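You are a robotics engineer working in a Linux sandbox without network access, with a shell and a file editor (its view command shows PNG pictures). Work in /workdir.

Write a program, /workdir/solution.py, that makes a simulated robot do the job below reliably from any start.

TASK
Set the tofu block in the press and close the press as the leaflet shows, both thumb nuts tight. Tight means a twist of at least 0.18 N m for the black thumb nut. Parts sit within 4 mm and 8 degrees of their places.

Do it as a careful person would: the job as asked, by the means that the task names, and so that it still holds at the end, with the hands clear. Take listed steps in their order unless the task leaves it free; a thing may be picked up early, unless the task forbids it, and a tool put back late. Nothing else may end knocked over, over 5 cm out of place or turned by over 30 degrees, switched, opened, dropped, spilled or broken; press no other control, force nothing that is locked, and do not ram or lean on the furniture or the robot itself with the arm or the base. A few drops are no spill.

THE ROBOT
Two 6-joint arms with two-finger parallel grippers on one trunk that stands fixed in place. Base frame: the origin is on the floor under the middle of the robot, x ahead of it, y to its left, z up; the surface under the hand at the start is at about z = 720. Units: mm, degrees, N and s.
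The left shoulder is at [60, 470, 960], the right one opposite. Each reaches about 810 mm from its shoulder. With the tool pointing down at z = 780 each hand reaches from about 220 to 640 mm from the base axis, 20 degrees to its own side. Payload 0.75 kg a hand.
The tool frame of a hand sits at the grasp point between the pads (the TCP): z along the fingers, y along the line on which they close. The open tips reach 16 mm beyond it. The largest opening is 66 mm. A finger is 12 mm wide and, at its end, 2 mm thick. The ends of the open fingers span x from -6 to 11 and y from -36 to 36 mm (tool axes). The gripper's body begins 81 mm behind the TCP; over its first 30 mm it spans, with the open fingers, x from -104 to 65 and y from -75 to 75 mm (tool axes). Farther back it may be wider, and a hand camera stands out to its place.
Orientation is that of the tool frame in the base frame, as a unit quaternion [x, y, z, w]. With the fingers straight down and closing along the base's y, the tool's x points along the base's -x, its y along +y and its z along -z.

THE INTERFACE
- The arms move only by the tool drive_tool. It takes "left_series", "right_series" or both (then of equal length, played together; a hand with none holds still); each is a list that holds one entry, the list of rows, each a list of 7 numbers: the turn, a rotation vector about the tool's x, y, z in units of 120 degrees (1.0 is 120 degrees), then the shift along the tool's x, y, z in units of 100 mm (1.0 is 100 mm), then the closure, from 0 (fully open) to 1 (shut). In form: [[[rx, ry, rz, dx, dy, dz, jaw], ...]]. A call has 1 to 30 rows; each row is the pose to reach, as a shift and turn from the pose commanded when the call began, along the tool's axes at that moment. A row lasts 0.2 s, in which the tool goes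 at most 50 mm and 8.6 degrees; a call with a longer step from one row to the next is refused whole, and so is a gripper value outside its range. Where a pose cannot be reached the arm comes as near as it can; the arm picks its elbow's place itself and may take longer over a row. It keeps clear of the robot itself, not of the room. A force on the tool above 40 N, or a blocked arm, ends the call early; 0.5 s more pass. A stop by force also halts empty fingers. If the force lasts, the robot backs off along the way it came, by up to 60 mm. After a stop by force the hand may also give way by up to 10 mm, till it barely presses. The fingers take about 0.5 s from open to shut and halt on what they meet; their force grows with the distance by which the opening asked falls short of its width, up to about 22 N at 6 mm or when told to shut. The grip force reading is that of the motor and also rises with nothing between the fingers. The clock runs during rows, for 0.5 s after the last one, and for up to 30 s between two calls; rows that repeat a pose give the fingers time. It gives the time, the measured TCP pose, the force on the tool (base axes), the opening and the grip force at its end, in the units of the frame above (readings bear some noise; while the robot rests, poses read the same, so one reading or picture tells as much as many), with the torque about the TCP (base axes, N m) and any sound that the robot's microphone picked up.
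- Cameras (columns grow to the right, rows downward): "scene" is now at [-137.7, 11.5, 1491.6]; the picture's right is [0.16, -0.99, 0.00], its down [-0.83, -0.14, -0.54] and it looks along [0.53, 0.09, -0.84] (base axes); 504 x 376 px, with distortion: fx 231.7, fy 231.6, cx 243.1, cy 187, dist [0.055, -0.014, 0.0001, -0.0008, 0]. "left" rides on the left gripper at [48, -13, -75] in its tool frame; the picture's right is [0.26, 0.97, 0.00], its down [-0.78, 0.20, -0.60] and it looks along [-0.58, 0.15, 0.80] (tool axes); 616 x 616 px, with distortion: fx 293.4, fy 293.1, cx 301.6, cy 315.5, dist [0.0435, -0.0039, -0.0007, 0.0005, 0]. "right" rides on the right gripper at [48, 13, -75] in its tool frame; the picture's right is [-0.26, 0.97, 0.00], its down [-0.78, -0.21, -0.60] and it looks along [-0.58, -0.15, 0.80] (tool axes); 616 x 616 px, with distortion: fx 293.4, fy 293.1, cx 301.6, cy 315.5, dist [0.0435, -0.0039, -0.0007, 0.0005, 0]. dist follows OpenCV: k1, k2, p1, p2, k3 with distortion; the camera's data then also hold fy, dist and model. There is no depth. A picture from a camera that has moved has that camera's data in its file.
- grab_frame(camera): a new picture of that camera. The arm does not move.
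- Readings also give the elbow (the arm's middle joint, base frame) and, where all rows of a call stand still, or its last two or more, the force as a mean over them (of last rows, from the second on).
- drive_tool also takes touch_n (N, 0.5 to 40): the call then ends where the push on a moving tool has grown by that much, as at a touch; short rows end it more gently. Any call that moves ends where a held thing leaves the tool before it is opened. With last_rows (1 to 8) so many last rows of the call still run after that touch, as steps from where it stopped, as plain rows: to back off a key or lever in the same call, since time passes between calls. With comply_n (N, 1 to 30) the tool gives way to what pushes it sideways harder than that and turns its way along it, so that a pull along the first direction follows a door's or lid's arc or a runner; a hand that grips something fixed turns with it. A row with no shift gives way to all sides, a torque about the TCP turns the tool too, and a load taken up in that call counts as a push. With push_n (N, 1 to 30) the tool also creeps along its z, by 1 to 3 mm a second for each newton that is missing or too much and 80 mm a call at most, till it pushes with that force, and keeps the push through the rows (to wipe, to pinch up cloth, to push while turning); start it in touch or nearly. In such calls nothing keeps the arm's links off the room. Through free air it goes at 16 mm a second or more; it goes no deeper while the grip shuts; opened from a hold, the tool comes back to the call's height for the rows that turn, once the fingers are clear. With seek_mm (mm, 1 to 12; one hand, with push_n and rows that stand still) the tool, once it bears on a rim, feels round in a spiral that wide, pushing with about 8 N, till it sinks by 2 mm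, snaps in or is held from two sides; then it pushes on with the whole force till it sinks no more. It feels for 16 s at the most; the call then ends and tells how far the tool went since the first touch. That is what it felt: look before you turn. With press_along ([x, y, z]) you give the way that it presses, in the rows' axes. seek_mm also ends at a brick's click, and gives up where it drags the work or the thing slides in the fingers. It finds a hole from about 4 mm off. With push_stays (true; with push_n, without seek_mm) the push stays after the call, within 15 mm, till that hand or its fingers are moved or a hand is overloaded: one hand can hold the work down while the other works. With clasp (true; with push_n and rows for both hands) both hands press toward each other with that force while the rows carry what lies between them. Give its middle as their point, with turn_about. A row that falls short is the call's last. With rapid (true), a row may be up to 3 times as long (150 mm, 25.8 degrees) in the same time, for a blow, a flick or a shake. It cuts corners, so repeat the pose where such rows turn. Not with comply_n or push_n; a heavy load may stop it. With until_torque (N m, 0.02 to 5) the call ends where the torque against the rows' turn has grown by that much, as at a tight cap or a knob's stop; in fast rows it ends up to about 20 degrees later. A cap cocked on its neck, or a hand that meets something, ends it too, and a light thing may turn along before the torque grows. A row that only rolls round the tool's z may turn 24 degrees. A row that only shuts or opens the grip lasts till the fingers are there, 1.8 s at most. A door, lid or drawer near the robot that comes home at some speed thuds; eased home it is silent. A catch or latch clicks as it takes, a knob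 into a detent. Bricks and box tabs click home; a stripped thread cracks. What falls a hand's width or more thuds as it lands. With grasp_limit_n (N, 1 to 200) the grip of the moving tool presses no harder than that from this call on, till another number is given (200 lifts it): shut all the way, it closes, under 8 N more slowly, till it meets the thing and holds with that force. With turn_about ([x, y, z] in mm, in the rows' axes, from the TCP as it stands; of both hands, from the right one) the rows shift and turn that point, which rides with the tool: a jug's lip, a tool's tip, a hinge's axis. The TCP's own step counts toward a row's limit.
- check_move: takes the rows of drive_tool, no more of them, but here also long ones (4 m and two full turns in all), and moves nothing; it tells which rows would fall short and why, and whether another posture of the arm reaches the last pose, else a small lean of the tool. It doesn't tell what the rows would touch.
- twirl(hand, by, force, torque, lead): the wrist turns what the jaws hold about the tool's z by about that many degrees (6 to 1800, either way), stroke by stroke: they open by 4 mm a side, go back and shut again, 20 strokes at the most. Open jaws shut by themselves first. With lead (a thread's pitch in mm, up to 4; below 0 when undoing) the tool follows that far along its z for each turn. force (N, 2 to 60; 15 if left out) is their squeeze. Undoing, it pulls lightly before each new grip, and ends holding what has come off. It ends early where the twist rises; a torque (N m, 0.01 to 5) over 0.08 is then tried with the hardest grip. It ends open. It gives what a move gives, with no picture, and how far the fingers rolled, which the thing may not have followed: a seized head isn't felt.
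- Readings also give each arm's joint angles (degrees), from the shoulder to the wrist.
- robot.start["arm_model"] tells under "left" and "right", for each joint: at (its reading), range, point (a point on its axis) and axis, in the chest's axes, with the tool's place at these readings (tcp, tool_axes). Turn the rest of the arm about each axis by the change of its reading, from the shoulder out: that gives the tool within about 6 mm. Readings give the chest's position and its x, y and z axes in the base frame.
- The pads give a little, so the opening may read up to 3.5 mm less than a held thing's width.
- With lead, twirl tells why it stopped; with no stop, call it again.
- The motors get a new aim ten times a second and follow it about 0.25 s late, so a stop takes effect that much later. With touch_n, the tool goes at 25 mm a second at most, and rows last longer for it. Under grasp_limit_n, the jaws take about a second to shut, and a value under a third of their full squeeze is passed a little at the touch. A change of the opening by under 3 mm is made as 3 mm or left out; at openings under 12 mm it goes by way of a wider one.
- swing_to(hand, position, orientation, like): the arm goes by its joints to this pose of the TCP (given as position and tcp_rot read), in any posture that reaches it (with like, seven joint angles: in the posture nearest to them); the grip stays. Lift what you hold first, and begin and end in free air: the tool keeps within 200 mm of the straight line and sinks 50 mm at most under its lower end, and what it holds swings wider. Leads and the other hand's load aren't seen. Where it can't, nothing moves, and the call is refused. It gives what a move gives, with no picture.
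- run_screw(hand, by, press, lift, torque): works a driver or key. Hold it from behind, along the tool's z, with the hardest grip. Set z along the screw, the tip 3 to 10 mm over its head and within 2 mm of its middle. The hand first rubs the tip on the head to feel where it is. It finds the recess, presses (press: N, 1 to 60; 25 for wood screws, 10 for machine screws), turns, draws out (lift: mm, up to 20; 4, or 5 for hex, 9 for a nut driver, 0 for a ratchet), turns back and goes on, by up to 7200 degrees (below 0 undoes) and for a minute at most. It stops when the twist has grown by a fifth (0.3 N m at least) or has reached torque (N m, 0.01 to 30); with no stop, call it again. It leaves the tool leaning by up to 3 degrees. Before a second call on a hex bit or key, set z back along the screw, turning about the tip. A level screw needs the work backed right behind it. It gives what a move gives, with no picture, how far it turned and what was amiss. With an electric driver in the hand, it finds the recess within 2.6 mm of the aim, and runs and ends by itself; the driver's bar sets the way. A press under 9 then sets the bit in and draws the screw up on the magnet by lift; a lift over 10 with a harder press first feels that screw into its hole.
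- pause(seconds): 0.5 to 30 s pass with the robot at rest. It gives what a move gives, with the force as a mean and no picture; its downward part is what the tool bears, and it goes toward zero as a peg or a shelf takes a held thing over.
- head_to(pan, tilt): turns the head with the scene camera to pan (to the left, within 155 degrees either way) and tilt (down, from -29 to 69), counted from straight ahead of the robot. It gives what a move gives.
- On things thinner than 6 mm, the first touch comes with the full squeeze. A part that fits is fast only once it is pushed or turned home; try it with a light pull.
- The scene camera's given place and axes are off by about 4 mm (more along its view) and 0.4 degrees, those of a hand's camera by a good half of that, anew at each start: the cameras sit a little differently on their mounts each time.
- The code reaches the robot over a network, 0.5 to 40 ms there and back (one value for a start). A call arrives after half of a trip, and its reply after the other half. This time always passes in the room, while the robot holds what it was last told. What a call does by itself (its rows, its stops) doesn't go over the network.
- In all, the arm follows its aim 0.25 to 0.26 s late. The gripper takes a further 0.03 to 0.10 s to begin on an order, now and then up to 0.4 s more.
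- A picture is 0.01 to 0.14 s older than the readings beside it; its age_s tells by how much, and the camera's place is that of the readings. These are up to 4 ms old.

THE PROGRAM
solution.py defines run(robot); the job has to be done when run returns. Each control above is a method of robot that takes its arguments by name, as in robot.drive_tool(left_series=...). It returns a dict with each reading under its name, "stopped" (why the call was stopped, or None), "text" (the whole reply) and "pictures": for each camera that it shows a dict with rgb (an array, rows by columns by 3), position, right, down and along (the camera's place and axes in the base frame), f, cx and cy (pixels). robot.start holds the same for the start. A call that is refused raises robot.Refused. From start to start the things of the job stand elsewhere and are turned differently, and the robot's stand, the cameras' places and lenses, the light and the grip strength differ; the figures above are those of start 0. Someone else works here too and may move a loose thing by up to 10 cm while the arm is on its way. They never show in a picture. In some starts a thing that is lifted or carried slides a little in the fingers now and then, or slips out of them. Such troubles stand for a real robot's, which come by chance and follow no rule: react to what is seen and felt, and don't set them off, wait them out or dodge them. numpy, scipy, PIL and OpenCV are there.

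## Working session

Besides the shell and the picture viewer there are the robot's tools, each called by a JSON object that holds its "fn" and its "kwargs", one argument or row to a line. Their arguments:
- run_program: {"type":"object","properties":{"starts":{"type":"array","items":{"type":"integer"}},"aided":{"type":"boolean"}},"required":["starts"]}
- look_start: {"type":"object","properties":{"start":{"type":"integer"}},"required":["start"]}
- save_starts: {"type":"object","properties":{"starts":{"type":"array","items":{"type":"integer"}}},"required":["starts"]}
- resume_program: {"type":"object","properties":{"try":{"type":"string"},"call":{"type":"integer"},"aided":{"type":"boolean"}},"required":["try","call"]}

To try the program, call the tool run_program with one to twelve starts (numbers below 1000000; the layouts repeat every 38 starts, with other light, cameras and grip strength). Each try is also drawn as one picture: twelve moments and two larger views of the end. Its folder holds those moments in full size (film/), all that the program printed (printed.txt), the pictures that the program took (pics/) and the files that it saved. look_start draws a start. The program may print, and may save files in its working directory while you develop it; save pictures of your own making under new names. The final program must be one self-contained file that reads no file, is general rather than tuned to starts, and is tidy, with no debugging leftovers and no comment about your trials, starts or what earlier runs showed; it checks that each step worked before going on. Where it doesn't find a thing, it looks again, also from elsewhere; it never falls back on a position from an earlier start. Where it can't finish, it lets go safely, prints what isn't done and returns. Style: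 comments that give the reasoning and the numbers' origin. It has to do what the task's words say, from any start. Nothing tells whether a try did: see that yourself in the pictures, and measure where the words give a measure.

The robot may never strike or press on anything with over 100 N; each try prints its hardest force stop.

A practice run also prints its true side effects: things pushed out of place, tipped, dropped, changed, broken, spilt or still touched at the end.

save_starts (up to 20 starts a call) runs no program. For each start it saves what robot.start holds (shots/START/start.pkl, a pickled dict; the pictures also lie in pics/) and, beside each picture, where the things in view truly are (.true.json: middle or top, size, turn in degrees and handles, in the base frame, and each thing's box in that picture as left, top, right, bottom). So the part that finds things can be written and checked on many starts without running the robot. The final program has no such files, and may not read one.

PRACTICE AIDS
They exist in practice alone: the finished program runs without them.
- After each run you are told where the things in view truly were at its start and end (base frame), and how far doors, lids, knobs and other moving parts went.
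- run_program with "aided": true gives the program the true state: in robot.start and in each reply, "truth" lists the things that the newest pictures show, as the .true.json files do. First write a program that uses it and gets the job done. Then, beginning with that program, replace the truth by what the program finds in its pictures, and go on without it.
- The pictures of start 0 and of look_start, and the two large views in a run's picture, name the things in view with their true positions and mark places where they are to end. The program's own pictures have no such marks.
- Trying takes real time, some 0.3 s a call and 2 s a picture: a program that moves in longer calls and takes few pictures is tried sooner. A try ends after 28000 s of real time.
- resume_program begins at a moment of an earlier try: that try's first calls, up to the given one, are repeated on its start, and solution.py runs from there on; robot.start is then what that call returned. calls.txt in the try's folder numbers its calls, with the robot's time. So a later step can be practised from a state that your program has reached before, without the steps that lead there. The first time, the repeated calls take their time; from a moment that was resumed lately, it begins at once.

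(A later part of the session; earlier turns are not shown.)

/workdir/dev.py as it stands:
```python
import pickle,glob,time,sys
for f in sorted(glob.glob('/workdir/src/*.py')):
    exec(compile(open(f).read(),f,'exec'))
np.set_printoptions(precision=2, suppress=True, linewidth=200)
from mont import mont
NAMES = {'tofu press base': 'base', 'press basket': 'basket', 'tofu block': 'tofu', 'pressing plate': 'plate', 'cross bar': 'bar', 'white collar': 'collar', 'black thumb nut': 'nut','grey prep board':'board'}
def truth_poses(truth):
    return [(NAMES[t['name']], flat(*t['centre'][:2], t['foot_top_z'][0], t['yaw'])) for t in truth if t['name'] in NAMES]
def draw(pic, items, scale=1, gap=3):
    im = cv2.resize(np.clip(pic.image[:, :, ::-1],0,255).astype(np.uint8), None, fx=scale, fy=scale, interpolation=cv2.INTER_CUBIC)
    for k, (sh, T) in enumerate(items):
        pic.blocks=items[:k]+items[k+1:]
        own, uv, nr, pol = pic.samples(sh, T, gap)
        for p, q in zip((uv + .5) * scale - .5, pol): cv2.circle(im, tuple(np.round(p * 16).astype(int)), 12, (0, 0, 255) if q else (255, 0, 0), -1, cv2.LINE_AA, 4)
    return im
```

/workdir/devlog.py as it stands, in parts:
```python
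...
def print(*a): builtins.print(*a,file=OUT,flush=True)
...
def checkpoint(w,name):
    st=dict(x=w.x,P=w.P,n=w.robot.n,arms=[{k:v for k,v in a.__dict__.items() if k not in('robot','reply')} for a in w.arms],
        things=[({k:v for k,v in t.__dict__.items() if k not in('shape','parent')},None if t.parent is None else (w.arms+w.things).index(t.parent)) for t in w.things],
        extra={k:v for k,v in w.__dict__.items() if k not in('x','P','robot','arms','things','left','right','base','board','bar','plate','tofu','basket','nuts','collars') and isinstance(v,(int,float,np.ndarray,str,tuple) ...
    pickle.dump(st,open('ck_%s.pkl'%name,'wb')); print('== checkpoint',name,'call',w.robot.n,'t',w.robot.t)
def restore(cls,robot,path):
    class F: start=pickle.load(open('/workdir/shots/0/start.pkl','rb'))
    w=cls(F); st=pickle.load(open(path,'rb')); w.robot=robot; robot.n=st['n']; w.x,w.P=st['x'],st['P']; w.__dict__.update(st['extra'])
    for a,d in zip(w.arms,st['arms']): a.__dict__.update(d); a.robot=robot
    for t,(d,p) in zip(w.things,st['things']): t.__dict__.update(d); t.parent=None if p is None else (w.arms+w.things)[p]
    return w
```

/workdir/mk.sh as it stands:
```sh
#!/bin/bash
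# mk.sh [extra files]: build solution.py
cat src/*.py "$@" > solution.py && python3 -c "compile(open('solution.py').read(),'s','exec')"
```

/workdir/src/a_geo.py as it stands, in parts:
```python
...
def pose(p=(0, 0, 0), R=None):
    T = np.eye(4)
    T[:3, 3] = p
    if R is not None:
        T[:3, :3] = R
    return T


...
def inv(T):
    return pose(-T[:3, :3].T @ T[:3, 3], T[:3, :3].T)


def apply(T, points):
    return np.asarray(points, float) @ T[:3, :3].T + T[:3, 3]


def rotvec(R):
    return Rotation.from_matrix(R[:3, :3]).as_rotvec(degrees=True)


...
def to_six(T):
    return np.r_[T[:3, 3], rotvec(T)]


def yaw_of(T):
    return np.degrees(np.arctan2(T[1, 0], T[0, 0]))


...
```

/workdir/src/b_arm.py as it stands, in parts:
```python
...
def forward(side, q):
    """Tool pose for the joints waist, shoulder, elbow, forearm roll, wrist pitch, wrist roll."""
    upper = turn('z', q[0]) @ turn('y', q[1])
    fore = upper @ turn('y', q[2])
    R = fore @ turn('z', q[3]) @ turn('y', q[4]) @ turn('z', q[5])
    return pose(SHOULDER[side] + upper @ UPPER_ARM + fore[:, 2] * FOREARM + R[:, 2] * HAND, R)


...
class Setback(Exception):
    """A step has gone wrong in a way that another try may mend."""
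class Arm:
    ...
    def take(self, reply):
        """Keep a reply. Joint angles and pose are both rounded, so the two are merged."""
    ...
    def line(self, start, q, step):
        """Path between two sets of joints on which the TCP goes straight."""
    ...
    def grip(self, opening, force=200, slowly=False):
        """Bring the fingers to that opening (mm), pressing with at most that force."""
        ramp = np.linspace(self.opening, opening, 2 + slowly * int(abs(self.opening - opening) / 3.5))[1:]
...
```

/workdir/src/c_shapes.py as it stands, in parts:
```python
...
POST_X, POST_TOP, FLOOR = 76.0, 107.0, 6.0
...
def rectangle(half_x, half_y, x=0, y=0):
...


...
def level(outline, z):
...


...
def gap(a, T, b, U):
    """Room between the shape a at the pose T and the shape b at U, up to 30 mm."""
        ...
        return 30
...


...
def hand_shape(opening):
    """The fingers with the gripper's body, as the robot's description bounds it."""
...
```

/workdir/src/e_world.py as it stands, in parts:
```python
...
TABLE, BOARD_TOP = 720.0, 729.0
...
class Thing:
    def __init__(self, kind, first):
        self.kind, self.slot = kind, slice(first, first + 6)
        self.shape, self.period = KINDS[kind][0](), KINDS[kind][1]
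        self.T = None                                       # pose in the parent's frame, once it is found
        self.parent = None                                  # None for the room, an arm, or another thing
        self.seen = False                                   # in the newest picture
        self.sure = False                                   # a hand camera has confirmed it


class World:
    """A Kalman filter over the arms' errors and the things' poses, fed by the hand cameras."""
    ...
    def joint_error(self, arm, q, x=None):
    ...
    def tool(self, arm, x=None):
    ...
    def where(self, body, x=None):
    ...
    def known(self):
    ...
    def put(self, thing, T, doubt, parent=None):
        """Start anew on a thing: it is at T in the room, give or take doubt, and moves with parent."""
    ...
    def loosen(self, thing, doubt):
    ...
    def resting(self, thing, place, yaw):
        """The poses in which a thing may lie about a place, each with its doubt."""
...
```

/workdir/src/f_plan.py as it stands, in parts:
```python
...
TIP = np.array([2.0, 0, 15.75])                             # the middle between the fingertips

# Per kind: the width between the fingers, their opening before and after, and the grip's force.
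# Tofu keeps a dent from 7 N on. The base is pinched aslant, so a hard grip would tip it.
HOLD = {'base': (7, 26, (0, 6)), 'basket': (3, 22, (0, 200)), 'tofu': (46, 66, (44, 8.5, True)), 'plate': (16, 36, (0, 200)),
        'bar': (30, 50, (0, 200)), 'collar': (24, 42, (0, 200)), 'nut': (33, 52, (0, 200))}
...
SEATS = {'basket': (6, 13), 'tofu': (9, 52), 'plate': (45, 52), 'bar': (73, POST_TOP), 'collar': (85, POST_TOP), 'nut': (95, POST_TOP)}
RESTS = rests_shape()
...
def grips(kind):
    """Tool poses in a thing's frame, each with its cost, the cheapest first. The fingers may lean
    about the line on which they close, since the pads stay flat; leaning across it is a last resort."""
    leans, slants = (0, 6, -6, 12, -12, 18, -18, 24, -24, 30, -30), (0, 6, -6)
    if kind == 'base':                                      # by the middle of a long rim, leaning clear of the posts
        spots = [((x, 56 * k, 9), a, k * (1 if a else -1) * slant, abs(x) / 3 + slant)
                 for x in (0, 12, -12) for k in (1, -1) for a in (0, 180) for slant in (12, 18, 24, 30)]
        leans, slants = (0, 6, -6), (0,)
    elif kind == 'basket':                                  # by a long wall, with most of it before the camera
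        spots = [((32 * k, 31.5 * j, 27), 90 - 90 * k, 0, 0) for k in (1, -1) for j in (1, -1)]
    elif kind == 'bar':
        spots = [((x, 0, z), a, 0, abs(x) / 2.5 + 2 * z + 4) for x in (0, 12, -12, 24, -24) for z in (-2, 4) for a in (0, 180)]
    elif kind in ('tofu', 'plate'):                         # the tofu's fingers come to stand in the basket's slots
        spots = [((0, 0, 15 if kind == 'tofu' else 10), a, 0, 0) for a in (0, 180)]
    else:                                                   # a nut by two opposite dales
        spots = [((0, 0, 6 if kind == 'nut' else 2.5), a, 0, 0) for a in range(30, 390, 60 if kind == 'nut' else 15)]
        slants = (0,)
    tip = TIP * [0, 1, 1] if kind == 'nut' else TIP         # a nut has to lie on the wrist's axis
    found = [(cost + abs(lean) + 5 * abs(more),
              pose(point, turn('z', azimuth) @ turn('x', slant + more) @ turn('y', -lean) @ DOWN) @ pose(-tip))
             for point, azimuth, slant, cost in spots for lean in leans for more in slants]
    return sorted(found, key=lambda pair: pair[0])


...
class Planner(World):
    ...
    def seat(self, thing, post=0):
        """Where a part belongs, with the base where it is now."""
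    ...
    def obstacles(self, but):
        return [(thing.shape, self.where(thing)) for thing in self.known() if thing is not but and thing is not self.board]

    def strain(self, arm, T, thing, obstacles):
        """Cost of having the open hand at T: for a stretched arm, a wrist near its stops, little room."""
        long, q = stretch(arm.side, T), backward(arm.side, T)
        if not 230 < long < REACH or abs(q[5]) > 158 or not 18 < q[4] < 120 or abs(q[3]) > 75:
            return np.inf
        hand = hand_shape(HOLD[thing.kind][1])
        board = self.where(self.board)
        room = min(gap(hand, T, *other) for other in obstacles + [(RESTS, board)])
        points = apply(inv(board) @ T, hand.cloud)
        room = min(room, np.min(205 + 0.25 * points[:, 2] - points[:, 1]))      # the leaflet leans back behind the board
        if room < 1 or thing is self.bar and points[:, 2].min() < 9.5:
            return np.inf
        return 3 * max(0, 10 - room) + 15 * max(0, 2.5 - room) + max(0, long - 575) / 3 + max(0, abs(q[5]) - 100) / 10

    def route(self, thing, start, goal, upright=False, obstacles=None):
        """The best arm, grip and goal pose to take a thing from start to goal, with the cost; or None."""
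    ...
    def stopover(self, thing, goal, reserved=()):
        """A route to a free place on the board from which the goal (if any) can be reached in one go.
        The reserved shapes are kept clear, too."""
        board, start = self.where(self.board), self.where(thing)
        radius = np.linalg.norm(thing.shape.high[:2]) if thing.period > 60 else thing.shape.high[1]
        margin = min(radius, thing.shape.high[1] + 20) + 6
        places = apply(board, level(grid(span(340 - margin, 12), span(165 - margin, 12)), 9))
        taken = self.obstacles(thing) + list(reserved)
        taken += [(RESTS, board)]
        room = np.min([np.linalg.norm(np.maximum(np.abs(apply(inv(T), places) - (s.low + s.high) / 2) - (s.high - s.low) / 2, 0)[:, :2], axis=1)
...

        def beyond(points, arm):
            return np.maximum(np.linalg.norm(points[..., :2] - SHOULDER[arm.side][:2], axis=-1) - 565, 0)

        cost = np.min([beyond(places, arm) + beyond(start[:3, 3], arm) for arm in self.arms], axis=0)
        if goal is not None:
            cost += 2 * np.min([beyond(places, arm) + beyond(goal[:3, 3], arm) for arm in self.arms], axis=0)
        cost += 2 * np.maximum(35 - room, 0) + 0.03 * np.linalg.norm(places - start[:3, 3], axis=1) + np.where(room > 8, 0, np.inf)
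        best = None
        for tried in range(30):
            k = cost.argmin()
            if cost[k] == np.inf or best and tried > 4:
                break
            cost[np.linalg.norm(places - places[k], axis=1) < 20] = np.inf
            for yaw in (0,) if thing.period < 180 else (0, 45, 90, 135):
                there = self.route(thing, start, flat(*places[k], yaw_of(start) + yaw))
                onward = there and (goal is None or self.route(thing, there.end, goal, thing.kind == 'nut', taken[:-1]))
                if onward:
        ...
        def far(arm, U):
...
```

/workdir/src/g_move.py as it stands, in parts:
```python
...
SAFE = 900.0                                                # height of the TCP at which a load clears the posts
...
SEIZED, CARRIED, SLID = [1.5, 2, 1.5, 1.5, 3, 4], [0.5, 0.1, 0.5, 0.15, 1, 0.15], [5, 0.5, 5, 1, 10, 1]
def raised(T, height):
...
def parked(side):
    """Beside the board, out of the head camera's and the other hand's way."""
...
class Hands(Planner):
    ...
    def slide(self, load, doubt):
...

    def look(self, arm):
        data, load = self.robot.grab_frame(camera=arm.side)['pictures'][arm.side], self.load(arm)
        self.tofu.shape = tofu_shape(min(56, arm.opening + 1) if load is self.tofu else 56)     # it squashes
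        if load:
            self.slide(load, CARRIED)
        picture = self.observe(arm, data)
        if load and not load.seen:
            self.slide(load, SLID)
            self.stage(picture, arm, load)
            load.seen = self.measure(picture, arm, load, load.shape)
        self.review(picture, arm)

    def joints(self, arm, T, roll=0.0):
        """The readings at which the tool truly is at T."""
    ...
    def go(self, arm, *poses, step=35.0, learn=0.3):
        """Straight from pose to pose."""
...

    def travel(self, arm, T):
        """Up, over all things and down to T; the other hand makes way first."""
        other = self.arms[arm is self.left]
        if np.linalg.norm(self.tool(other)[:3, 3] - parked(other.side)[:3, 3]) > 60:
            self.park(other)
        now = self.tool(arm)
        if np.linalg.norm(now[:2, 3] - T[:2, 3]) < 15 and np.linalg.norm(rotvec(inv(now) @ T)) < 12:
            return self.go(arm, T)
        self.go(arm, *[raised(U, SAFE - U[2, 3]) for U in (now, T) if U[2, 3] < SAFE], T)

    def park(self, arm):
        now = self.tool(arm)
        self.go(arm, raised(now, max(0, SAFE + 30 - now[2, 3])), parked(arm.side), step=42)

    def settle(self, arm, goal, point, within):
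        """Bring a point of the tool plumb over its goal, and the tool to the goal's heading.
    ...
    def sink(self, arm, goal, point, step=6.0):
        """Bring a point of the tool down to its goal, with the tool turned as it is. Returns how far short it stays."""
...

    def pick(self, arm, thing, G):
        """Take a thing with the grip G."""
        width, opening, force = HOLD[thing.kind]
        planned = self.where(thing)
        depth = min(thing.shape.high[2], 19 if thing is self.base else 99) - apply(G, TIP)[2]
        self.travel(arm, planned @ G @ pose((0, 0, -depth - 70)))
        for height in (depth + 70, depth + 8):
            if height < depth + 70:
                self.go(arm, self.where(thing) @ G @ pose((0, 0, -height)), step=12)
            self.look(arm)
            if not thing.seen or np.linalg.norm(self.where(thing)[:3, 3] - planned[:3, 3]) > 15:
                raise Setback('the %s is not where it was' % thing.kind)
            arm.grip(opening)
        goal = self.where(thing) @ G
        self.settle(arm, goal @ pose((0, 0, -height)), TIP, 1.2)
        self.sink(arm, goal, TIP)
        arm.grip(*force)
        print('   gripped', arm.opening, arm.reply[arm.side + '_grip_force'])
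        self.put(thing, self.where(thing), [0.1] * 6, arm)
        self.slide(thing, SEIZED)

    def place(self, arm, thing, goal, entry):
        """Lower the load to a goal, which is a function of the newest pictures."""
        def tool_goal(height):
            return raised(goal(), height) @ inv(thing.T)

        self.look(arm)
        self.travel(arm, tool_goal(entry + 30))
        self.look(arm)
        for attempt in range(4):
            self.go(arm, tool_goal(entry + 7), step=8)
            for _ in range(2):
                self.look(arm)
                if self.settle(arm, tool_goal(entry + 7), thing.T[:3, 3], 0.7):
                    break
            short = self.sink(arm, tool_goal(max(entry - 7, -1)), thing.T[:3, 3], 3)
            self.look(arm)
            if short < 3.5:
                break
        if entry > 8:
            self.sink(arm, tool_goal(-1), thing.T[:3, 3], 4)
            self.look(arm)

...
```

```bash
cd /workdir && python3 - <<'EOF'
s=open('src/g_move.py').read()
a=s.index("    def travel(self"); b=s.index("    def park(self")
s=s[:a]+'''    def clear(self, arm, start, goal):
        """Does a hand with its load pass all things on the way between two poses? It strays by up to 7 mm."""
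        load = self.load(arm)
        path = arm.line(self.joints(arm, start), self.joints(arm, goal), 15)
        return all(gap(shape, forward(arm.side, q + self.joint_error(arm, q)) @ T, *other) > 14 for q in path
                   for shape, T in ((load.shape, load.T), (hand_shape(round(arm.opening)), np.eye(4)))
                   for other in self.obstacles(load) + [(RESTS, self.where(self.board))])

    def travel(self, arm, T):
        """Up, over all things and down to T; the other hand makes way first. A load is carried
        no higher than it must be, so that it would not fall far."""
        other = self.arms[arm is self.left]
        if np.linalg.norm(self.tool(other)[:3, 3] - parked(other.side)[:3, 3]) > 60:
            self.park(other)
        now = self.tool(arm)
        if np.linalg.norm(now[:2, 3] - T[:2, 3]) < 15 and np.linalg.norm(rotvec(inv(now) @ T)) < 12:
            return self.go(arm, T)
        for height in [*np.arange(min(now[2, 3], T[2, 3]), SAFE, 20)] * bool(self.load(arm)) + [SAFE]:
            over = [raised(U, max(0, height - U[2, 3])) for U in (now, T)]
            if height == SAFE or self.clear(arm, *over):
                return self.go(arm, *over, T, step=25 if self.load(arm) else 40)

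'''+s[b:]
a=s.index("    def place(self")
s=s[:a]+'''    def above(self, thing, goal):
        """How far the highest corner of a thing's underside is over its goal."""
        corners = level(rectangle(*thing.shape.high[:2] * (1 if thing.period > 60 else 0.5)), 0)
        return apply(inv(goal) @ self.where(thing), corners)[:, 2].max()

    def watch(self, arm, thing, support):
        """Look at the load and at what it is to be set on."""
        for _ in range(2):
            self.look(arm)
            if thing.seen and (support is self.board or support.seen):
                return
        raise Setback('the %s is not where it was' % (support if thing.seen else thing).kind)

    def hover(self, arm, thing, support, spot, height):
        """Bring the load to a height plumb over a spot, which is a pose in the support's frame."""
        def goal():
            return raised(self.where(support) @ spot, height) @ inv(thing.T)

        self.go(arm, goal(), step=8)
        for _ in range(2):
            self.watch(arm, thing, support)
            if self.settle(arm, goal(), thing.T[:3, 3], 0.8 if support is self.base else 4):
                break

    def lower(self, arm, thing, support, spot, height):
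        self.sink(arm, raised(self.where(support) @ spot, height) @ inv(thing.T), thing.T[:3, 3], 3.5)
        self.watch(arm, thing, support)
        return self.above(thing, self.where(support) @ spot)

    def bring(self, arm, thing, support, spot, height):
        """Lift the load and carry it to a height over a spot."""
        self.go(arm, raised(self.tool(arm), 30), step=8)
        self.watch(arm, thing, self.board)
        self.travel(arm, raised(self.where(support) @ spot, height) @ inv(thing.T))
        self.watch(arm, thing, support)

    def place(self, arm, thing, support, spot, entry=0):
        """Set the load on a spot; entry is the height over it at which it has to find its way in.
        The arm is soft, so it presses with a few newtons only where the load catches on an edge."""
        self.bring(arm, thing, support, spot, entry + 30)
        for _ in range(4):
            self.hover(arm, thing, support, spot, entry + 8)
            if entry > 10 and self.lower(arm, thing, support, spot, entry - 9) > entry - 2.5:
                continue
            if self.lower(arm, thing, support, spot, -1) < 4.5:
                return self.release(arm, thing, support)
        raise Setback('the %s does not go home' % thing.kind)

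    def release(self, arm, thing, support):
        self.put(thing, self.where(thing), [1, 1, 1.5, 1.5, 1.5, 1.5], None if support is self.board else support)
        arm.grip(HOLD[thing.kind][1])
        self.go(arm, self.tool(arm) @ pose((0, 0, -60)), step=15)
        arm.grip(66)
        self.look(arm)
'''
open('src/g_move.py','w').write(s)
EOF
cat > exp6.py <<'EOF'

def run(robot):
    w=restore(Hands,robot,'/workdir/runs/017_start15/ck_1.pkl')
    k=np.sign(w.where(w.base)[1,0])
    seq=[(t,0) for t in (w.tofu,w.plate,w.bar)]+list(zip(sorted([c for c in w.collars if c.T is not None],key=lambda t:t.T[1,3]),(-k,k)))
    for n,(t,post) in enumerate(seq):
      checkpoint(w,t.kind+str(n))
      for tries in range(4):
        rt=w.route(t,w.where(t),w.seat(t,post)); sup=w.base
        if not rt: rt=w.stopover(t,w.seat(t,post)); sup=w.board
        print(t.kind,rt and (rt[0],rt[1].side,to_six(rt[2])),sup.kind,to_six(w.where(t)))
        _,a,G,end=rt; w.G=G; rel=inv(w.where(sup))@end
        try: w.pick(a,t,G)
        except Setback as e: print(e); continue
        w.place(a,t,sup,rel,SEATS[t.kind][1]-SEATS[t.kind][0] if sup is w.base else 0)
        print('   placed',to_six(inv(w.where(sup)@rel)@w.where(t)))
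        if sup is w.base: break
    checkpoint(w,'end')
    t=max(w.nuts,key=lambda t:t.T[1,3])
    rt=w.route(t,w.where(t),w.seat(t,k),True); _,a,G,end=rt; w.G=G; rel=inv(w.where(w.base))@end
    w.pick(a,t,G); w.bring(a,t,w.base,rel,42); w.hover(a,t,w.base,rel,20)
    w.rel=rel
    checkpoint(w,'nut')
EOF
./mk.sh exp6.py devlog.py
```

```text
(no output)
```

{"fn": "resume_program", "kwargs": {
  "try": "runs/017_start15",
  "call": 55,
  "aided": true
}}

```text
start 15: the program crashed; ended at 216 s after 112 calls; force stops 0; side effects: none; picture: runs/018_start15/film.png
truly, at the start (base frame, mm): press basket middle [387.0, 330.0, 752.0], turned -90.0 degrees; tofu block middle [281.0, 257.0, 747.0], turned -178.0 degrees; pressing plate middle [485.0, 320.0, 743.0], turned 61.0 degrees; cross bar middle [387.0, -105.0, 745.0], turned -90.0 degrees; white collar middle [279.0, -225.0, 731.0], turned 22.0 degrees; white collar middle [265.0, 176.0, 734.0], turned -55.0 degrees; black thumb nut middle [281.0, 53.0, 740.0], turned -70.0 degrees; black thumb nut middle [301.0, -7.0, 740.0], turned 121.0 degrees; grey prep board middle [357.0, 120.0, 729.0], turned -90.0 degrees; tofu press base middle [437.0, 120.0, 782.0], turned -90.0 degrees
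truly, at the end (base frame, mm): press basket middle [437.0, 120.0, 760.0], turned -90.0 degrees; tofu block middle [439.0, 119.0, 759.0], turned 90.0 degrees; pressing plate middle [437.0, 120.0, 791.0], turned 90.0 degrees; cross bar middle [437.0, 120.0, 811.0], turned -91.0 degrees; white collar middle [437.0, 45.0, 822.0], turned -67.0 degrees; white collar middle [265.0, 176.0, 734.0], turned -55.0 degrees; black thumb nut middle [281.0, 53.0, 740.0], turned -70.0 degrees; black thumb nut middle [301.0, -7.0, 740.0], turned 121.0 degrees; tofu press base middle [437.0, 120.0, 782.0], turned -90.0 degrees; grey prep board middle [357.0, 120.0, 729.0], turned -90.0 degrees; tofu press leaflet middle [689.0, 81.0, 853.0], turned -90.0 degrees; red pusher middle [292.0, 690.0, 763.0], turned -90.0 degrees; black wiper cage middle [312.0, 800.0, 750.0], turned -90.0 degrees
calls 167 pics 38 sim 216 real 310
Traceback (most recent call last):
  File "solution.py", line 1374, in run
    try: _run(spy)
         ~~~~^^^^^
  File "solution.py", line 1316, in run
    _,a,G,end=rt; w.G=G; rel=inv(w.where(sup))@end
    ^^^^^^^^^
TypeError: cannot unpack non-iterable NoneType object
```

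```bash
cd /workdir && cat runs/018_start15/out.txt; ls runs/018_start15
```

```text
== checkpoint tofu0 call 55 t 0
tofu (np.float64(24.8309443115255), 'left', array([  2.  ,   0.  ,  30.75,   0.  , 180.  ,   0.  ])) base [284.43 260.56 728.85  -0.03  -0.08   1.51]
  pic0 [57] l z854 base0.83 boar0.84 plat0.81 tofu0.95 bask0.85 coll0.88
  pic1 [60] l z788 base0.94 boar1.00 plat0.99 tofu0.99 bask0.82 coll0.85
   settle [ 0.78 -1.95 -0.1 ] z -0.1
   settle [-1.25  0.31 -0.07] z -0.5
   settle [0.02 0.18 0.33] z -0.7
   sink [-0.34 -0.39  0.25] [0.1, -0.3, 2.2]
   gripped 46.4 6.3
  pic2 [67] l z790 base0.92 boar0.98 plat0.98 tofu0.92 coll0.90 | held [ 0.4 -0.3  0.  -2.   0.4 -0.1] rel [135.  153.5  30.1 -88.1   2.1] true [136. 154.  31. -88.]
  pic3 [70] l z838 base0.98 boar0.79 bar0.92 tofu0.84 bask0.91 nut0.93 | held [ 0.3 -0.3  0.1 -2.1  0.4 -0.1] rel [ 1.7  2.7 78.3 -0.1  0.3] true [ 2.  3. 79.  0.]
  pic4 [72] l z817 base0.97 boar0.83 bar0.90 tofu0.89 bask0.98 | held [ 0.5 -0.3  0.1 -2.1  0.3 -0.1] rel [ 0.7  1.8 56.8 -0.2  0.7] true [ 1.  2. 57.  0.]
   settle [-1.78  0.66 -0.2 ] z -3.2
   settle [-1.24  1.15 -0.34] z -4.3
   settle [-0.49  0.32 -0.11] z -4.5
  pic5 [75] l z816 base0.97 boar0.84 bar0.87 tofu0.94 bask0.93 | held [ 0.5 -0.4  0.1 -2.2  0.3 -0. ] rel [ 0.2  0.4 55.4 -0.   0.4] true [ 0.  0. 56.  0.]
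   settle [-0.39  0.21 -0.04] z -4.6
   sink [ 0.49 -0.84 -1.14] [0.9, 0.0, -0.3]
  pic6 [77] l z802 base0.98 boar0.88 bar0.92 tofu0.89 bask0.97 | held [ 0.5 -0.3  0.1 -2.1  0.3 -0. ] rel [-0.8 -0.4 42.   0.3  0.3] true [-1.  0. 43.  0.]
   sink [ 2.02 -1.42  2.71] [-0.3, -1.0, 2.9]
  pic7 [79] l z771 base0.98 boar0.84 bar0.91 tofu0.92 bask0.99 | held [ 0.3 -0.5 -0.2 -2.4  0.6 -0.1] rel [-1.2 -2.  10.3  0.4  0.5] true [-1. -2. 12.  0.]
  pic8 [83] l z826 base0.98 boar0.81 bar0.88 tofu0.89 bask0.98
   placed [ 1.47  1.48  0.72  0.13 -0.99  0.27]
== checkpoint plate1 call 83 t 111.4
plate (np.float64(5.981980024220556), 'left', array([ -2.  ,   0.  ,  25.75, 180.  ,  -0.  ,   0.  ])) base [488.07 323.36 728.63   0.03   0.07  60.58]
  pic9 [85] l z843 base0.95 bar1.00 plat0.99 tofu0.86 bask0.96 nut0.92 nut0.89
  pic10 [88] l z780 base0.87 bar0.90 plat0.99 tofu0.84 bask0.82 nut0.88 nut0.86
   settle [0.67 0.53 0.3 ] z 0.1
   sink [-2.24  1.11 -1.62] [-2.6, 0.1, 0.5]
   gripped 15.0 28.1
  pic11 [93] l z783 bar0.90 plat0.95 tofu1.00 bask0.76 nut0.90 | held [-0.1 -0.1  1.5 -0.1 -0.1 -0.2] rel [200.6 -46.8  29.2 -28.7   0.4] true [200. -47.  31. -29.]
  pic12 [95] l z836 base0.98 boar0.87 plat0.80 bask1.00 nut0.92 | held [-0.2 -0.1  1.5 -0.  -0.1 -0.2] rel [-0.5  2.1 82.2  0.2  0.3] true [-1.  2. 83.  0.]
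  pic13 [97] l z812 base0.99 boar0.82 plat0.75 bask0.99 | held [-0.4 -0.   1.8  0.1 -0.2 -0.3] rel [ 0.6  1.3 58.9  0.1  0.5] true [ 0.  1. 59.  0.]
   settle [-1.31  0.62  0.06] z -1.1
   settle [ 0.16  0.77 -0.01] z -1.9
  pic14 [99] l z812 base0.98 boar0.85 plat0.75 bask0.99 | held [-0.5  0.   2.   0.2 -0.3 -0.4] rel [ 0.6 -0.  58.3 -0.1  0.5] true [ 0.  0. 59.  0.]
   settle [ 0.03  0.6  -0.12] z -1.8
   sink [ 0.86 -0.61  1.63] [0.8, -0.7, 1.9]
  pic15 [101] l z799 base0.99 boar0.90 plat0.87 bask0.88 | held [-0.2  0.   1.8  0.3 -0.3 -0.3] rel [-0.7 -0.9 45.6 -0.   0.6] true [-1. -1. 46.  0.]
  pic16 [105] l z860 base0.78 boar0.82 bar0.84 plat0.91 bask0.99 nut0.85
   placed [-0.34 -0.32  2.89 -0.13 -0.2  -0.  ]
== checkpoint bar2 call 105 t 138.5
bar (np.float64(28.14195207525692), 'left', array([   4.58,   -0.  ,   13.2 , -176.07,    0.  ,   37.42])) base [ 389.71 -101.59  738.48   -0.09   -0.06   89.98]
  pic17 [107] l z830 boar0.79 bar0.93
  pic18 [110] l z768 boar0.82 bar0.93
   settle [-0.83  2.5  -0.1 ] z -3.5
   settle [ 0.47  0.59 -0.  ] z -2.6
   sink [-1.    0.99 -1.  ] [-5.2, 6.1, 1.4]
   gripped 28.8 27.9
  pic19 [116] l z775 boar0.95 bar0.89 | held [ 1.1 -0.   1.5 -1.5  0.5  0.6] rel [-221.8   52.9   33.6    0.1    2.2] true [-223.   52.   32.    0.]
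  pic20 [118] l z884 base0.97 bar0.82 plat0.67 bask0.62 nut0.65 nut0.69 | held [ 1.1 -0.   1.4 -1.6  0.4  0.7] rel [ -5.2  -3.9 143.2  -0.7   1.7] true [ -4.  -5. 140.   0.]
  pic21 [120] l z858 base0.97 bar0.82 plat0.60! bask0.74 nut0.93 nut0.77 | held [ 1.1 -0.   1.5 -1.6  0.4  0.7] rel [ -1.1  -2.1 117.2  -0.    0.3] true [ -1.  -3. 114.   0.]
   settle [ 2.17 -1.15 -0.04] z 2.2
   settle [-2.4   1.75 -0.13] z 0.0
   settle [-0.08  0.05  0.05] z -0.2
  pic22 [123] l z856 base0.96 bar0.82 plat0.77 bask0.79 nut0.93 nut0.81 | held [ 1.1 -0.   1.5 -1.6  0.4  0.7] rel [  0.6  -0.1 115.    0.1   0.4] true [  1.  -1. 112.   0.]
   settle [0.12 0.58 0.14] z 0.0
   sink [0.4  0.45 1.34] [-1.1, 0.7, 2.5]
  pic23 [125] l z837 base1.00 boar0.83 bar0.61! plat0.79 bask1.00 nut0.87 nut0.91 | held [ 1.1 -0.   1.4 -1.6  0.4  0.7] rel [ 1.  -0.4 96.3  0.5  1.1] true [ 1. -1. 87.  0.]
  pic24 [127] l z859 base1.00 bar0.89 plat0.87 bask1.00 nut0.91 nut0.84 | held [ 0.6 -0.   1.8 -1.4  6.5  0.5] rel [ -0.1  -2.5 117.7   0.3   0.7] true [  0.  -3. 117.   0.]
   settle [ 2.56 -0.11  0.32] z 2.6
   settle [ 0.96 -0.66  0.16] z 4.1
   settle [ 0.99 -0.85  0.09] z 4.5
   settle [-0.59  0.02 -0.14] z 4.6
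  pic25 [131] l z861 base1.00 bar0.89 plat0.96 bask0.96 nut0.95 nut0.87 | held [ 0.7 -0.   1.7 -1.4  6.5  0.5] rel [ -0.3   0.6 119.7  -0.1   0.5] true [ -1.   0. 120.   0.]
   settle [-0.56 -0.31 -0.08] z 4.7
   sink [-0.54  0.48  0.76] [0.9, -0.6, 0.1]
  pic26 [133] l z839 base1.00 boar0.94 bar0.93 plat0.74 bask0.93 nut0.86 nut0.84 | held [ 0.6 -0.   1.7 -1.4  6.6  0.5] rel [ 0.4  0.6 98.1 -0.4  0.6] true [ 0.  0. 98.  0.]
   sink [ 0.05 -0.39  1.31] [-0.4, 0.0, 3.5]
  pic27 [135] l z814 base1.00 boar0.90 bar0.84 plat0.55! bask0.99 nut0.75 | held [ 0.6 -0.   1.7 -1.4  6.5  0.5] rel [ 0.1 -0.  73.2 -0.5  0.8] true [-1.  0. 73. -1.]
  pic28 [139] l z870 base0.90 boar0.77 bar0.96 plat0.88 bask0.68 nut0.93
   placed [-0.39 -0.25  1.62 -1.21  0.14 -0.58]
== checkpoint collar3 call 139 t 177.0
collar (np.float64(42.256327814747095), 'right', array([   6.77,   -0.  ,   16.86,   -0.  , -162.  ,   -0.  ])) base [ 282.13 -222.67  728.19    7.55   -2.32    3.01]
  pic29 [143] r z821 boar0.93 coll0.29!
  pic30 [146] r z751 base0.96 boar0.54! nut0.75 nut0.82 coll1.00
   settle [1.24 2.76 0.29] z 0.4
   settle [-0.5  -0.28  0.04] z -1.2
   sink [ 6.77 -3.7   6.94] [-5.1, -15.8, 24.6]
   gripped 21.4 27.9
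  pic31 [152] r z767 base0.97 boar0.48! nut0.74 nut0.86 coll0.85 | held [-6.4 -0.1 -2.5  0.4 -0.2  1.2] rel [-340.8  162.2   24.7  -88.8   41. ] true [-344.  162.   15.  -71.]
  pic32 [155] r z883 base0.99 boar0.72 bar1.00 plat0.65 bask0.97 nut0.83 nut0.88 coll0.94 coll0.96 | held [-6.3 -0.  -2.5  0.6  0.2  1.2] rel [-77.1  -4.4 136.3  -0.4   0.8] true [-77.  -5. 136.  24.]
  pic33 [157] r z854 base1.00 boar0.75 bar0.95 plat0.58! bask0.97 nut0.81 nut0.85 coll0.97 coll0.96 | held [-6.3  0.1 -2.5  0.8  0.5  1.2] rel [-77.5   2.2 106.9  -0.    1.1] true [-78.   2. 107.  24.]
   settle [-2.18 -1.52 -0.03] z -7.8
   settle [-0.06 -0.76 -0.09] z -7.2
  pic34 [159] r z855 base0.99 boar0.76 bar0.97 plat0.63 bask0.98 nut0.79 nut0.85 coll0.93 coll0.97 | held [-6.3  0.1 -2.6  0.9  0.4  1.1] rel [-76.7   0.2 107.6  -0.2   0.8] true [-77.   0. 108.  24.]
   settle [-0.16 -0.65 -0.21] z -7.2
   sink [-1.17 -0.45 -2.7 ] [-2.5, -3.0, 1.3]
  pic35 [161] r z842 base0.99 boar0.75 bar0.98 plat0.49! bask0.99 nut0.87 nut0.85 coll0.98 | held [-6.3  0.1 -2.5  0.9  0.6  1.1] rel [-76.7   0.9  95.2  -0.3   1.2] true [-77.   1.  96.  24.]
   sink [-1.06 -0.67  0.17] [-1.2, -2.6, 3.8]
  pic36 [163] r z831 base0.99 boar0.75 bar0.81 plat0.41! bask0.98 nut0.89 nut0.81 coll0.98 | held [-6.4  0.1 -2.6  0.9  0.9  1. ] rel [-76.5   1.   84.2  -0.3   1.5] true [-76.   1.  85.  24.]
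  pic37 [167] r z876 base0.99 boar0.74 bar0.99 plat0.57! bask0.98 nut0.84 nut0.86 coll0.98 coll1.00
   placed [-0.71 -0.45  1.7  -0.6  -0.87 -0.29]
== checkpoint collar4 call 167 t 215.7
collar None board [266.61 178.12 728.29   0.01  -0.04   3.07]
calls.txt
ck_bar2.pkl
ck_collar3.pkl
ck_collar4.pkl
ck_plate1.pkl
ck_tofu0.pkl
film
film.png
log.pkl
out.txt
pics
printed.txt
solution.py
```

```bash
cd /workdir && python3 show.py 018_start15 2 1.2 "[22,23,25,34]"
```

```text
(no output)
```

View /workdir/v/a.png

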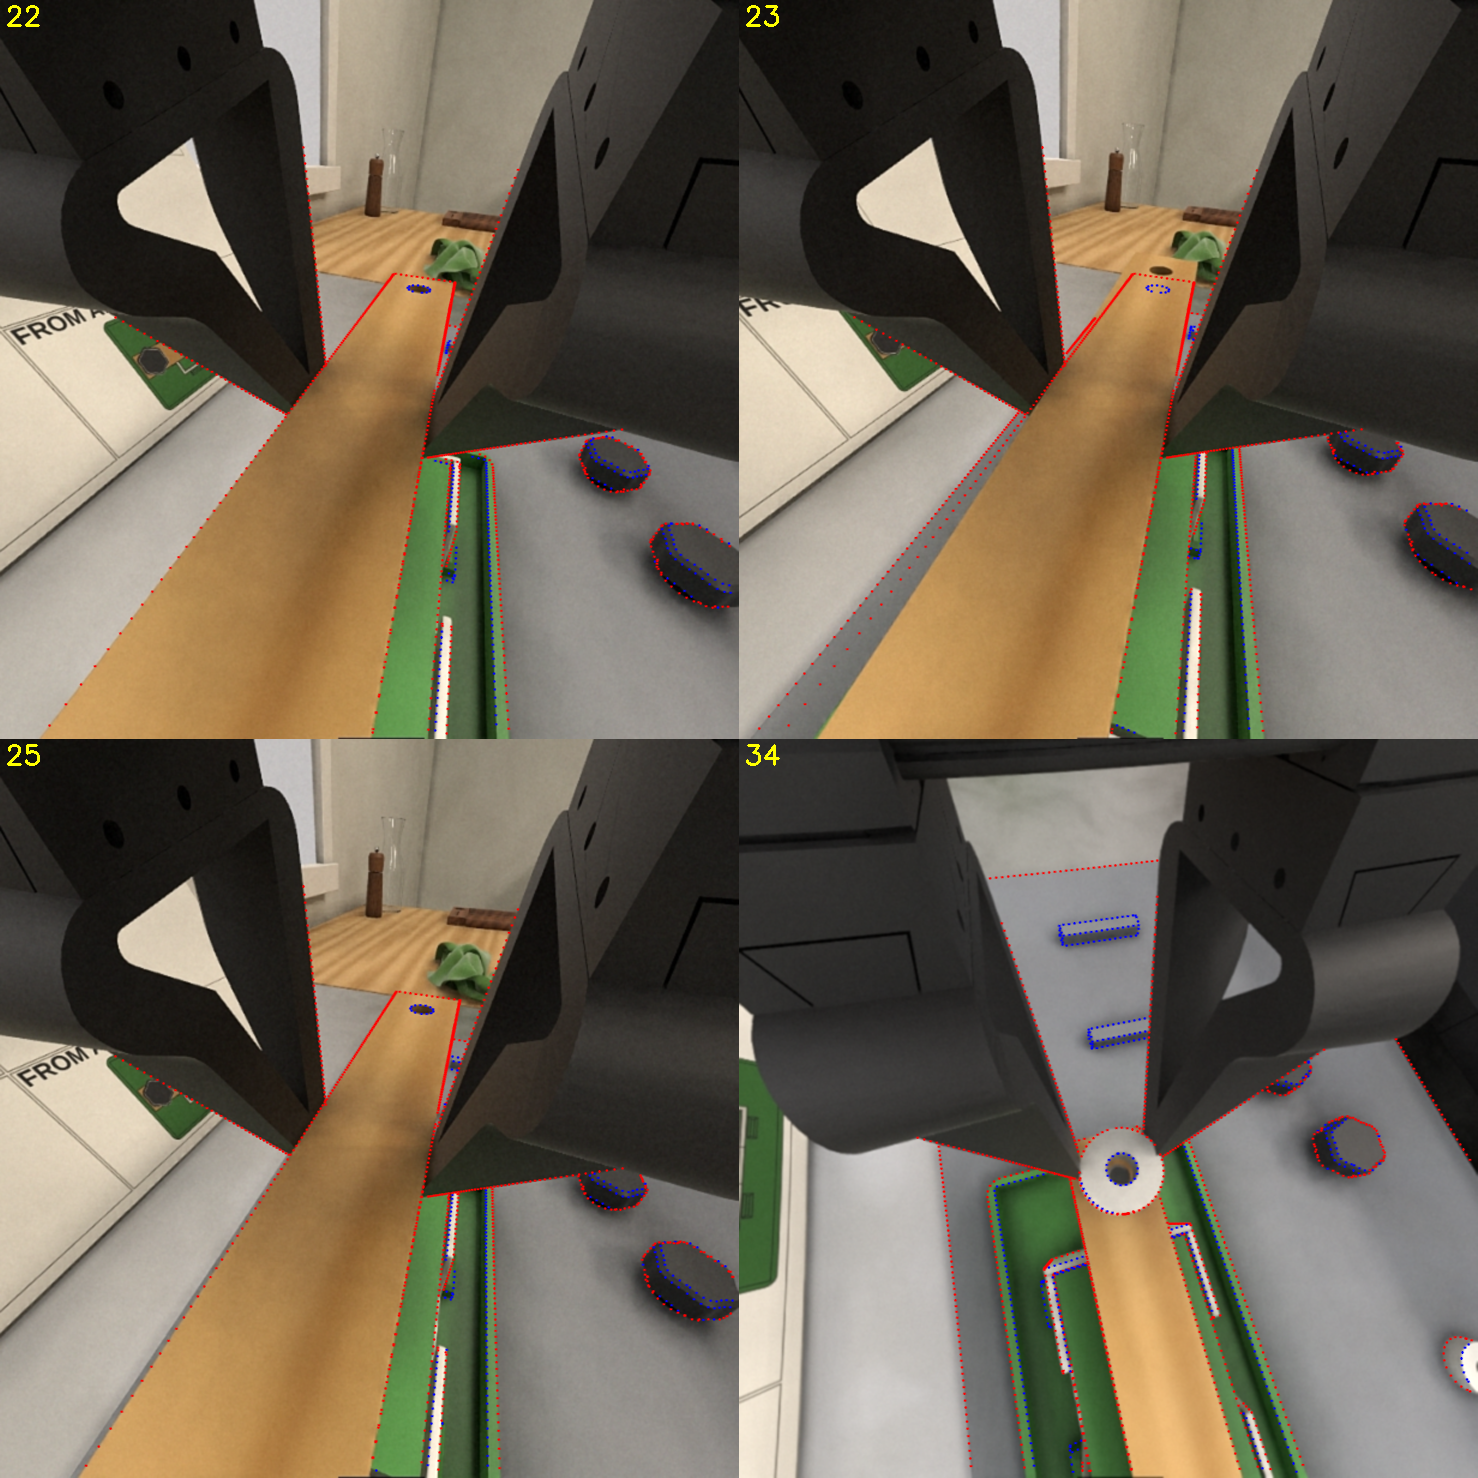

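```bash
cd /workdir && python3 - <<'EOF'
s=open('src/f_plan.py').read()
a=s.index("# Per kind: the width"); b=s.index("RESTS = ")
s=s[:a]+'''# Per kind: the least opening that shows it held, the opening before and after, and the grip.
# Tofu keeps a dent from 7 N on, so it is squeezed by some 10 mm only. The base is pinched
# aslant, so a hard grip would tip it.
HOLD = {'base': (2, 26, (0, 6)), 'basket': (1, 22, (0, 200)), 'tofu': (43, 66, (44, 8.5, True)), 'plate': (12, 36, (0, 200)),
        'bar': (26, 50, (0, 200)), 'collar': (21, 42, (0, 200)), 'nut': (28, 52, (0, 200))}

# Height of each part's underside in the closed press: floor 7, basket's bottom 4, tofu 36,
# plate with rib 28, bar 12, collar 10. Then the height at which it first meets what guides it.
SEATS = {'basket': (7, 13), 'tofu': (11, 53), 'plate': (47, 53), 'bar': (75, POST_TOP), 'collar': (87, POST_TOP), 'nut': (97, POST_TOP)}

'''+s[b:]
s=s.replace("""about the line on which they close, since the pads stay flat; leaning across it is a last resort.\"\"\"""","""about the line on which they close, since the pads stay flat, best so that the camera comes to
    look from above. Leaning across that line is a last resort.\"\"\"""")
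s=s.replace("cost + abs(lean) + 5 * abs(more)","cost + abs(lean) + 0.35 * lean + 5 * abs(more)")
s=s.replace("(0, 0, 6 if kind == 'nut' else 2.5)","(0, 0, 6 if kind == 'nut' else 3.5)")
s=s.replace('''        return [(thing.shape, self.where(thing)) for thing in self.known() if thing is not but and thing is not self.board]
''','''        return [(thing.shape, self.where(thing) if thing.post is None else self.seat(thing, thing.post))
                for thing in self.known() if thing is not but and thing is not self.board]
''')
s=s.replace('''        if room < 1 or thing is self.bar and points[:, 2].min() < 9.5:
''','''        under = np.where(np.all(np.abs(points[:, :2]) < [342, 167], axis=1), BOARD_TOP - TABLE, 0)
        if room < 1 or np.any(points[:, 2] < under + 0.4):
''')
s=s.replace('''        best = None
        for tried in range(30):''','''        if goal is not None and thing.period < 180 and self.bar.post is not None and thing.parent is None:
            places = np.r_[places, apply(self.seat(self.bar), [(x, 0, 12) for x in (0, 22, -22)])]
            cost = np.r_[cost, [30, 31, 31]]                # both arms reach the middle of the fitted bar
        best = None
        for tried in range(30):''')
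s=s.replace('''A route to a free place on the board from which''','''A route to a free place from which''')
open('src/f_plan.py','w').write(s)

s=open('src/e_world.py').read()
s=s.replace('''        self.sure = False                                   # a hand camera has confirmed it
''','''        self.sure = False                                   # a hand camera has confirmed it
        self.post = None                                    # once it is in the press: -1 or 1 on a post, else 0
        self.came_from = None                               # its pose when it was last taken up
''')
open('src/e_world.py','w').write(s)

s=open('src/g_move.py').read()
a=s.index("    def pick(self"); b=s.index("    def above(self")
s=s[:a]+'''    def pick(self, arm, thing, G):
        """Take a thing with the grip G."""
        least, opening, grip = HOLD[thing.kind]
        planned = self.where(thing) @ G
        depth = min(thing.shape.high[2], 19 if thing is self.base else 99) - apply(G, TIP)[2]
        self.travel(arm, planned @ pose((0, 0, -depth - 70)))
        for height in (depth + 70, depth + 8):
            if height < depth + 70:
                self.go(arm, self.where(thing) @ G @ pose((0, 0, -height)), step=12)
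            self.look(arm)
            change = to_six(inv(planned) @ self.where(thing) @ G) if thing.seen else None
            if change is None or np.linalg.norm(change[:3]) > 12 or np.linalg.norm(change[3:]) > 8:
                raise Setback('the %s is not as it was' % thing.kind)
            arm.grip(opening)
        goal = self.where(thing) @ G
        self.settle(arm, goal @ pose((0, 0, -height)), TIP, 1.2)
        if self.sink(arm, goal, TIP) > 5:
            raise Setback('the fingers do not get round the %s' % thing.kind)
        thing.came_from = self.where(thing)
        self.put(thing, thing.came_from, [0.1] * 6, arm)
        self.slide(thing, SEIZED)
        arm.grip(*grip)
        print('   gripped', arm.opening, arm.reply[arm.side + '_grip_force'])
        if not least < arm.opening < least + 10:
            raise Setback('the fingers have missed the %s' % thing.kind)

'''+s[b:]
s=s.replace("if self.lower(arm, thing, support, spot, -1) < 4.5:","if self.lower(arm, thing, support, spot, -1.5) < (3.5 if 0 < entry < 10 else 5):")
s=s.replace('''        self.put(thing, self.where(thing), [1, 1, 1.5, 1.5, 1.5, 1.5], None if support is self.board else support)
''','''        T = self.where(thing)
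        if support is self.board:
            self.put(thing, *self.resting(thing, T[:3, 3], yaw_of(T))[0])
        else:
            self.put(thing, T, [1.5] * 6, support)
''')
s=s.replace('''thing.T[:3, 3], 3.5)
''','''thing.T[:3, 3], 3.5)
        self.jostle()
''')
s=s.replace('''    def look(self, arm):''','''    def jostle(self):
        """A touch may have shifted the press, and its parts within their play."""
        self.loosen(self.base, [0.5, 0.5, 0, 0, 0, 0.2])
        for thing in self.known():
            if thing.parent is self.base:
                self.loosen(thing, [0.4, 0.4, 0.3, 0.3, 0.3, 0.3])

    def look(self, arm):''')
open('src/g_move.py','w').write(s)
EOF
cat > exp7.py <<'EOF'

def run(robot):
    w=restore(Hands,robot,'/workdir/runs/018_start15/ck_collar4.pkl')
    k=np.sign(w.where(w.base)[1,0])
    for t in w.things:
        if t.parent is w.base: t.post=-k if t.kind=='collar' else 0
    t=[c for c in w.collars if c.post is None][0]
    _,a,G,end=w.route(t,w.where(t),w.seat(t,k)); w.G=G; rel=inv(w.where(w.base))@end; print(a.side,to_six(G))
    w.pick(a,t,G); w.place(a,t,w.base,rel,20); t.post=k
    print('   placed',to_six(inv(rel)@t.T))
    checkpoint(w,'end')
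    t=max(w.nuts,key=lambda t:t.T[1,3])
    rt=w.route(t,w.where(t),w.seat(t,k),True); _,a,G,end=rt; w.G=G; rel=inv(w.where(w.base))@end
    w.pick(a,t,G); w.bring(a,t,w.base,rel,40); w.hover(a,t,w.base,rel,18)
    w.rel=rel
    checkpoint(w,'nut')
    print(w.lower(a,t,w.base,rel,4),a.q,a.aim,a.reply['text'])
    checkpoint(w,'nut2')
    for n in range(3):
        r=robot.twirl(hand=a.side,by=360,force=15,lead=1.25,torque=0.25); a.take(r); print(r['text']); print({k:v for k,v in r.items() if k not in('text','pictures','truth')})
        w.put(t,w.where(w.base)@rel@pose((0,0,8)),[2,2,4,2,2,30],w.base); w.look(a); print(to_six(t.T),t.seen)
EOF
./mk.sh exp7.py devlog.py
```

```text
(no output)
```

{"fn": "resume_program", "kwargs": {
  "try": "runs/018_start15",
  "call": 167,
  "aided": true
}}

```text
start 15: the program ran to its end; ended at 379 s after 60 calls; force stops 0; side effects: none; picture: runs/019_start15/film.png
truly, at the start (base frame, mm): press basket middle [387.0, 330.0, 752.0], turned -90.0 degrees; tofu block middle [281.0, 257.0, 747.0], turned -178.0 degrees; pressing plate middle [485.0, 320.0, 743.0], turned 61.0 degrees; cross bar middle [387.0, -105.0, 745.0], turned -90.0 degrees; white collar middle [279.0, -225.0, 731.0], turned 22.0 degrees; white collar middle [265.0, 176.0, 734.0], turned -55.0 degrees; black thumb nut middle [281.0, 53.0, 740.0], turned -70.0 degrees; black thumb nut middle [301.0, -7.0, 740.0], turned 121.0 degrees; grey prep board middle [357.0, 120.0, 729.0], turned -90.0 degrees; tofu press base middle [437.0, 120.0, 782.0], turned -90.0 degrees
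truly, at the end (base frame, mm): press basket middle [438.0, 121.0, 760.0], turned -90.0 degrees; tofu block middle [440.0, 119.0, 759.0], turned 90.0 degrees; pressing plate middle [438.0, 121.0, 791.0], turned 90.0 degrees; cross bar middle [439.0, 121.0, 811.0], turned -91.0 degrees; white collar middle [437.0, 45.0, 822.0], turned -68.0 degrees; white collar middle [439.0, 197.0, 822.0], turned -107.0 degrees; black thumb nut middle [438.0, 197.0, 842.0], turned 70.0 degrees; black thumb nut middle [301.0, -7.0, 740.0], turned 121.0 degrees; tofu press base middle [438.0, 121.0, 782.0], turned -90.0 degrees; grey prep board middle [357.0, 120.0, 729.0], turned -90.0 degrees; black sign middle [218.0, -465.0, 762.0], turned -90.0 degrees; tofu press leaflet middle [689.0, 81.0, 853.0], turned -90.0 degrees; sign foot middle [217.0, -465.0, 731.0], turned -90.0 degrees; toothpick cup middle [217.0, -570.0, 755.0], turned 90.0 degrees; green napkin middle [421.0, -505.0, 738.0], its own corners [[493.0, -627.0, 721.0], [466.0, -537.0, 721.0], [360.0, -457.0, 722.0], [491.0, -521.0, 721.0]], 21% lying open
calls 227 pics 19 sim 379 real 309
```

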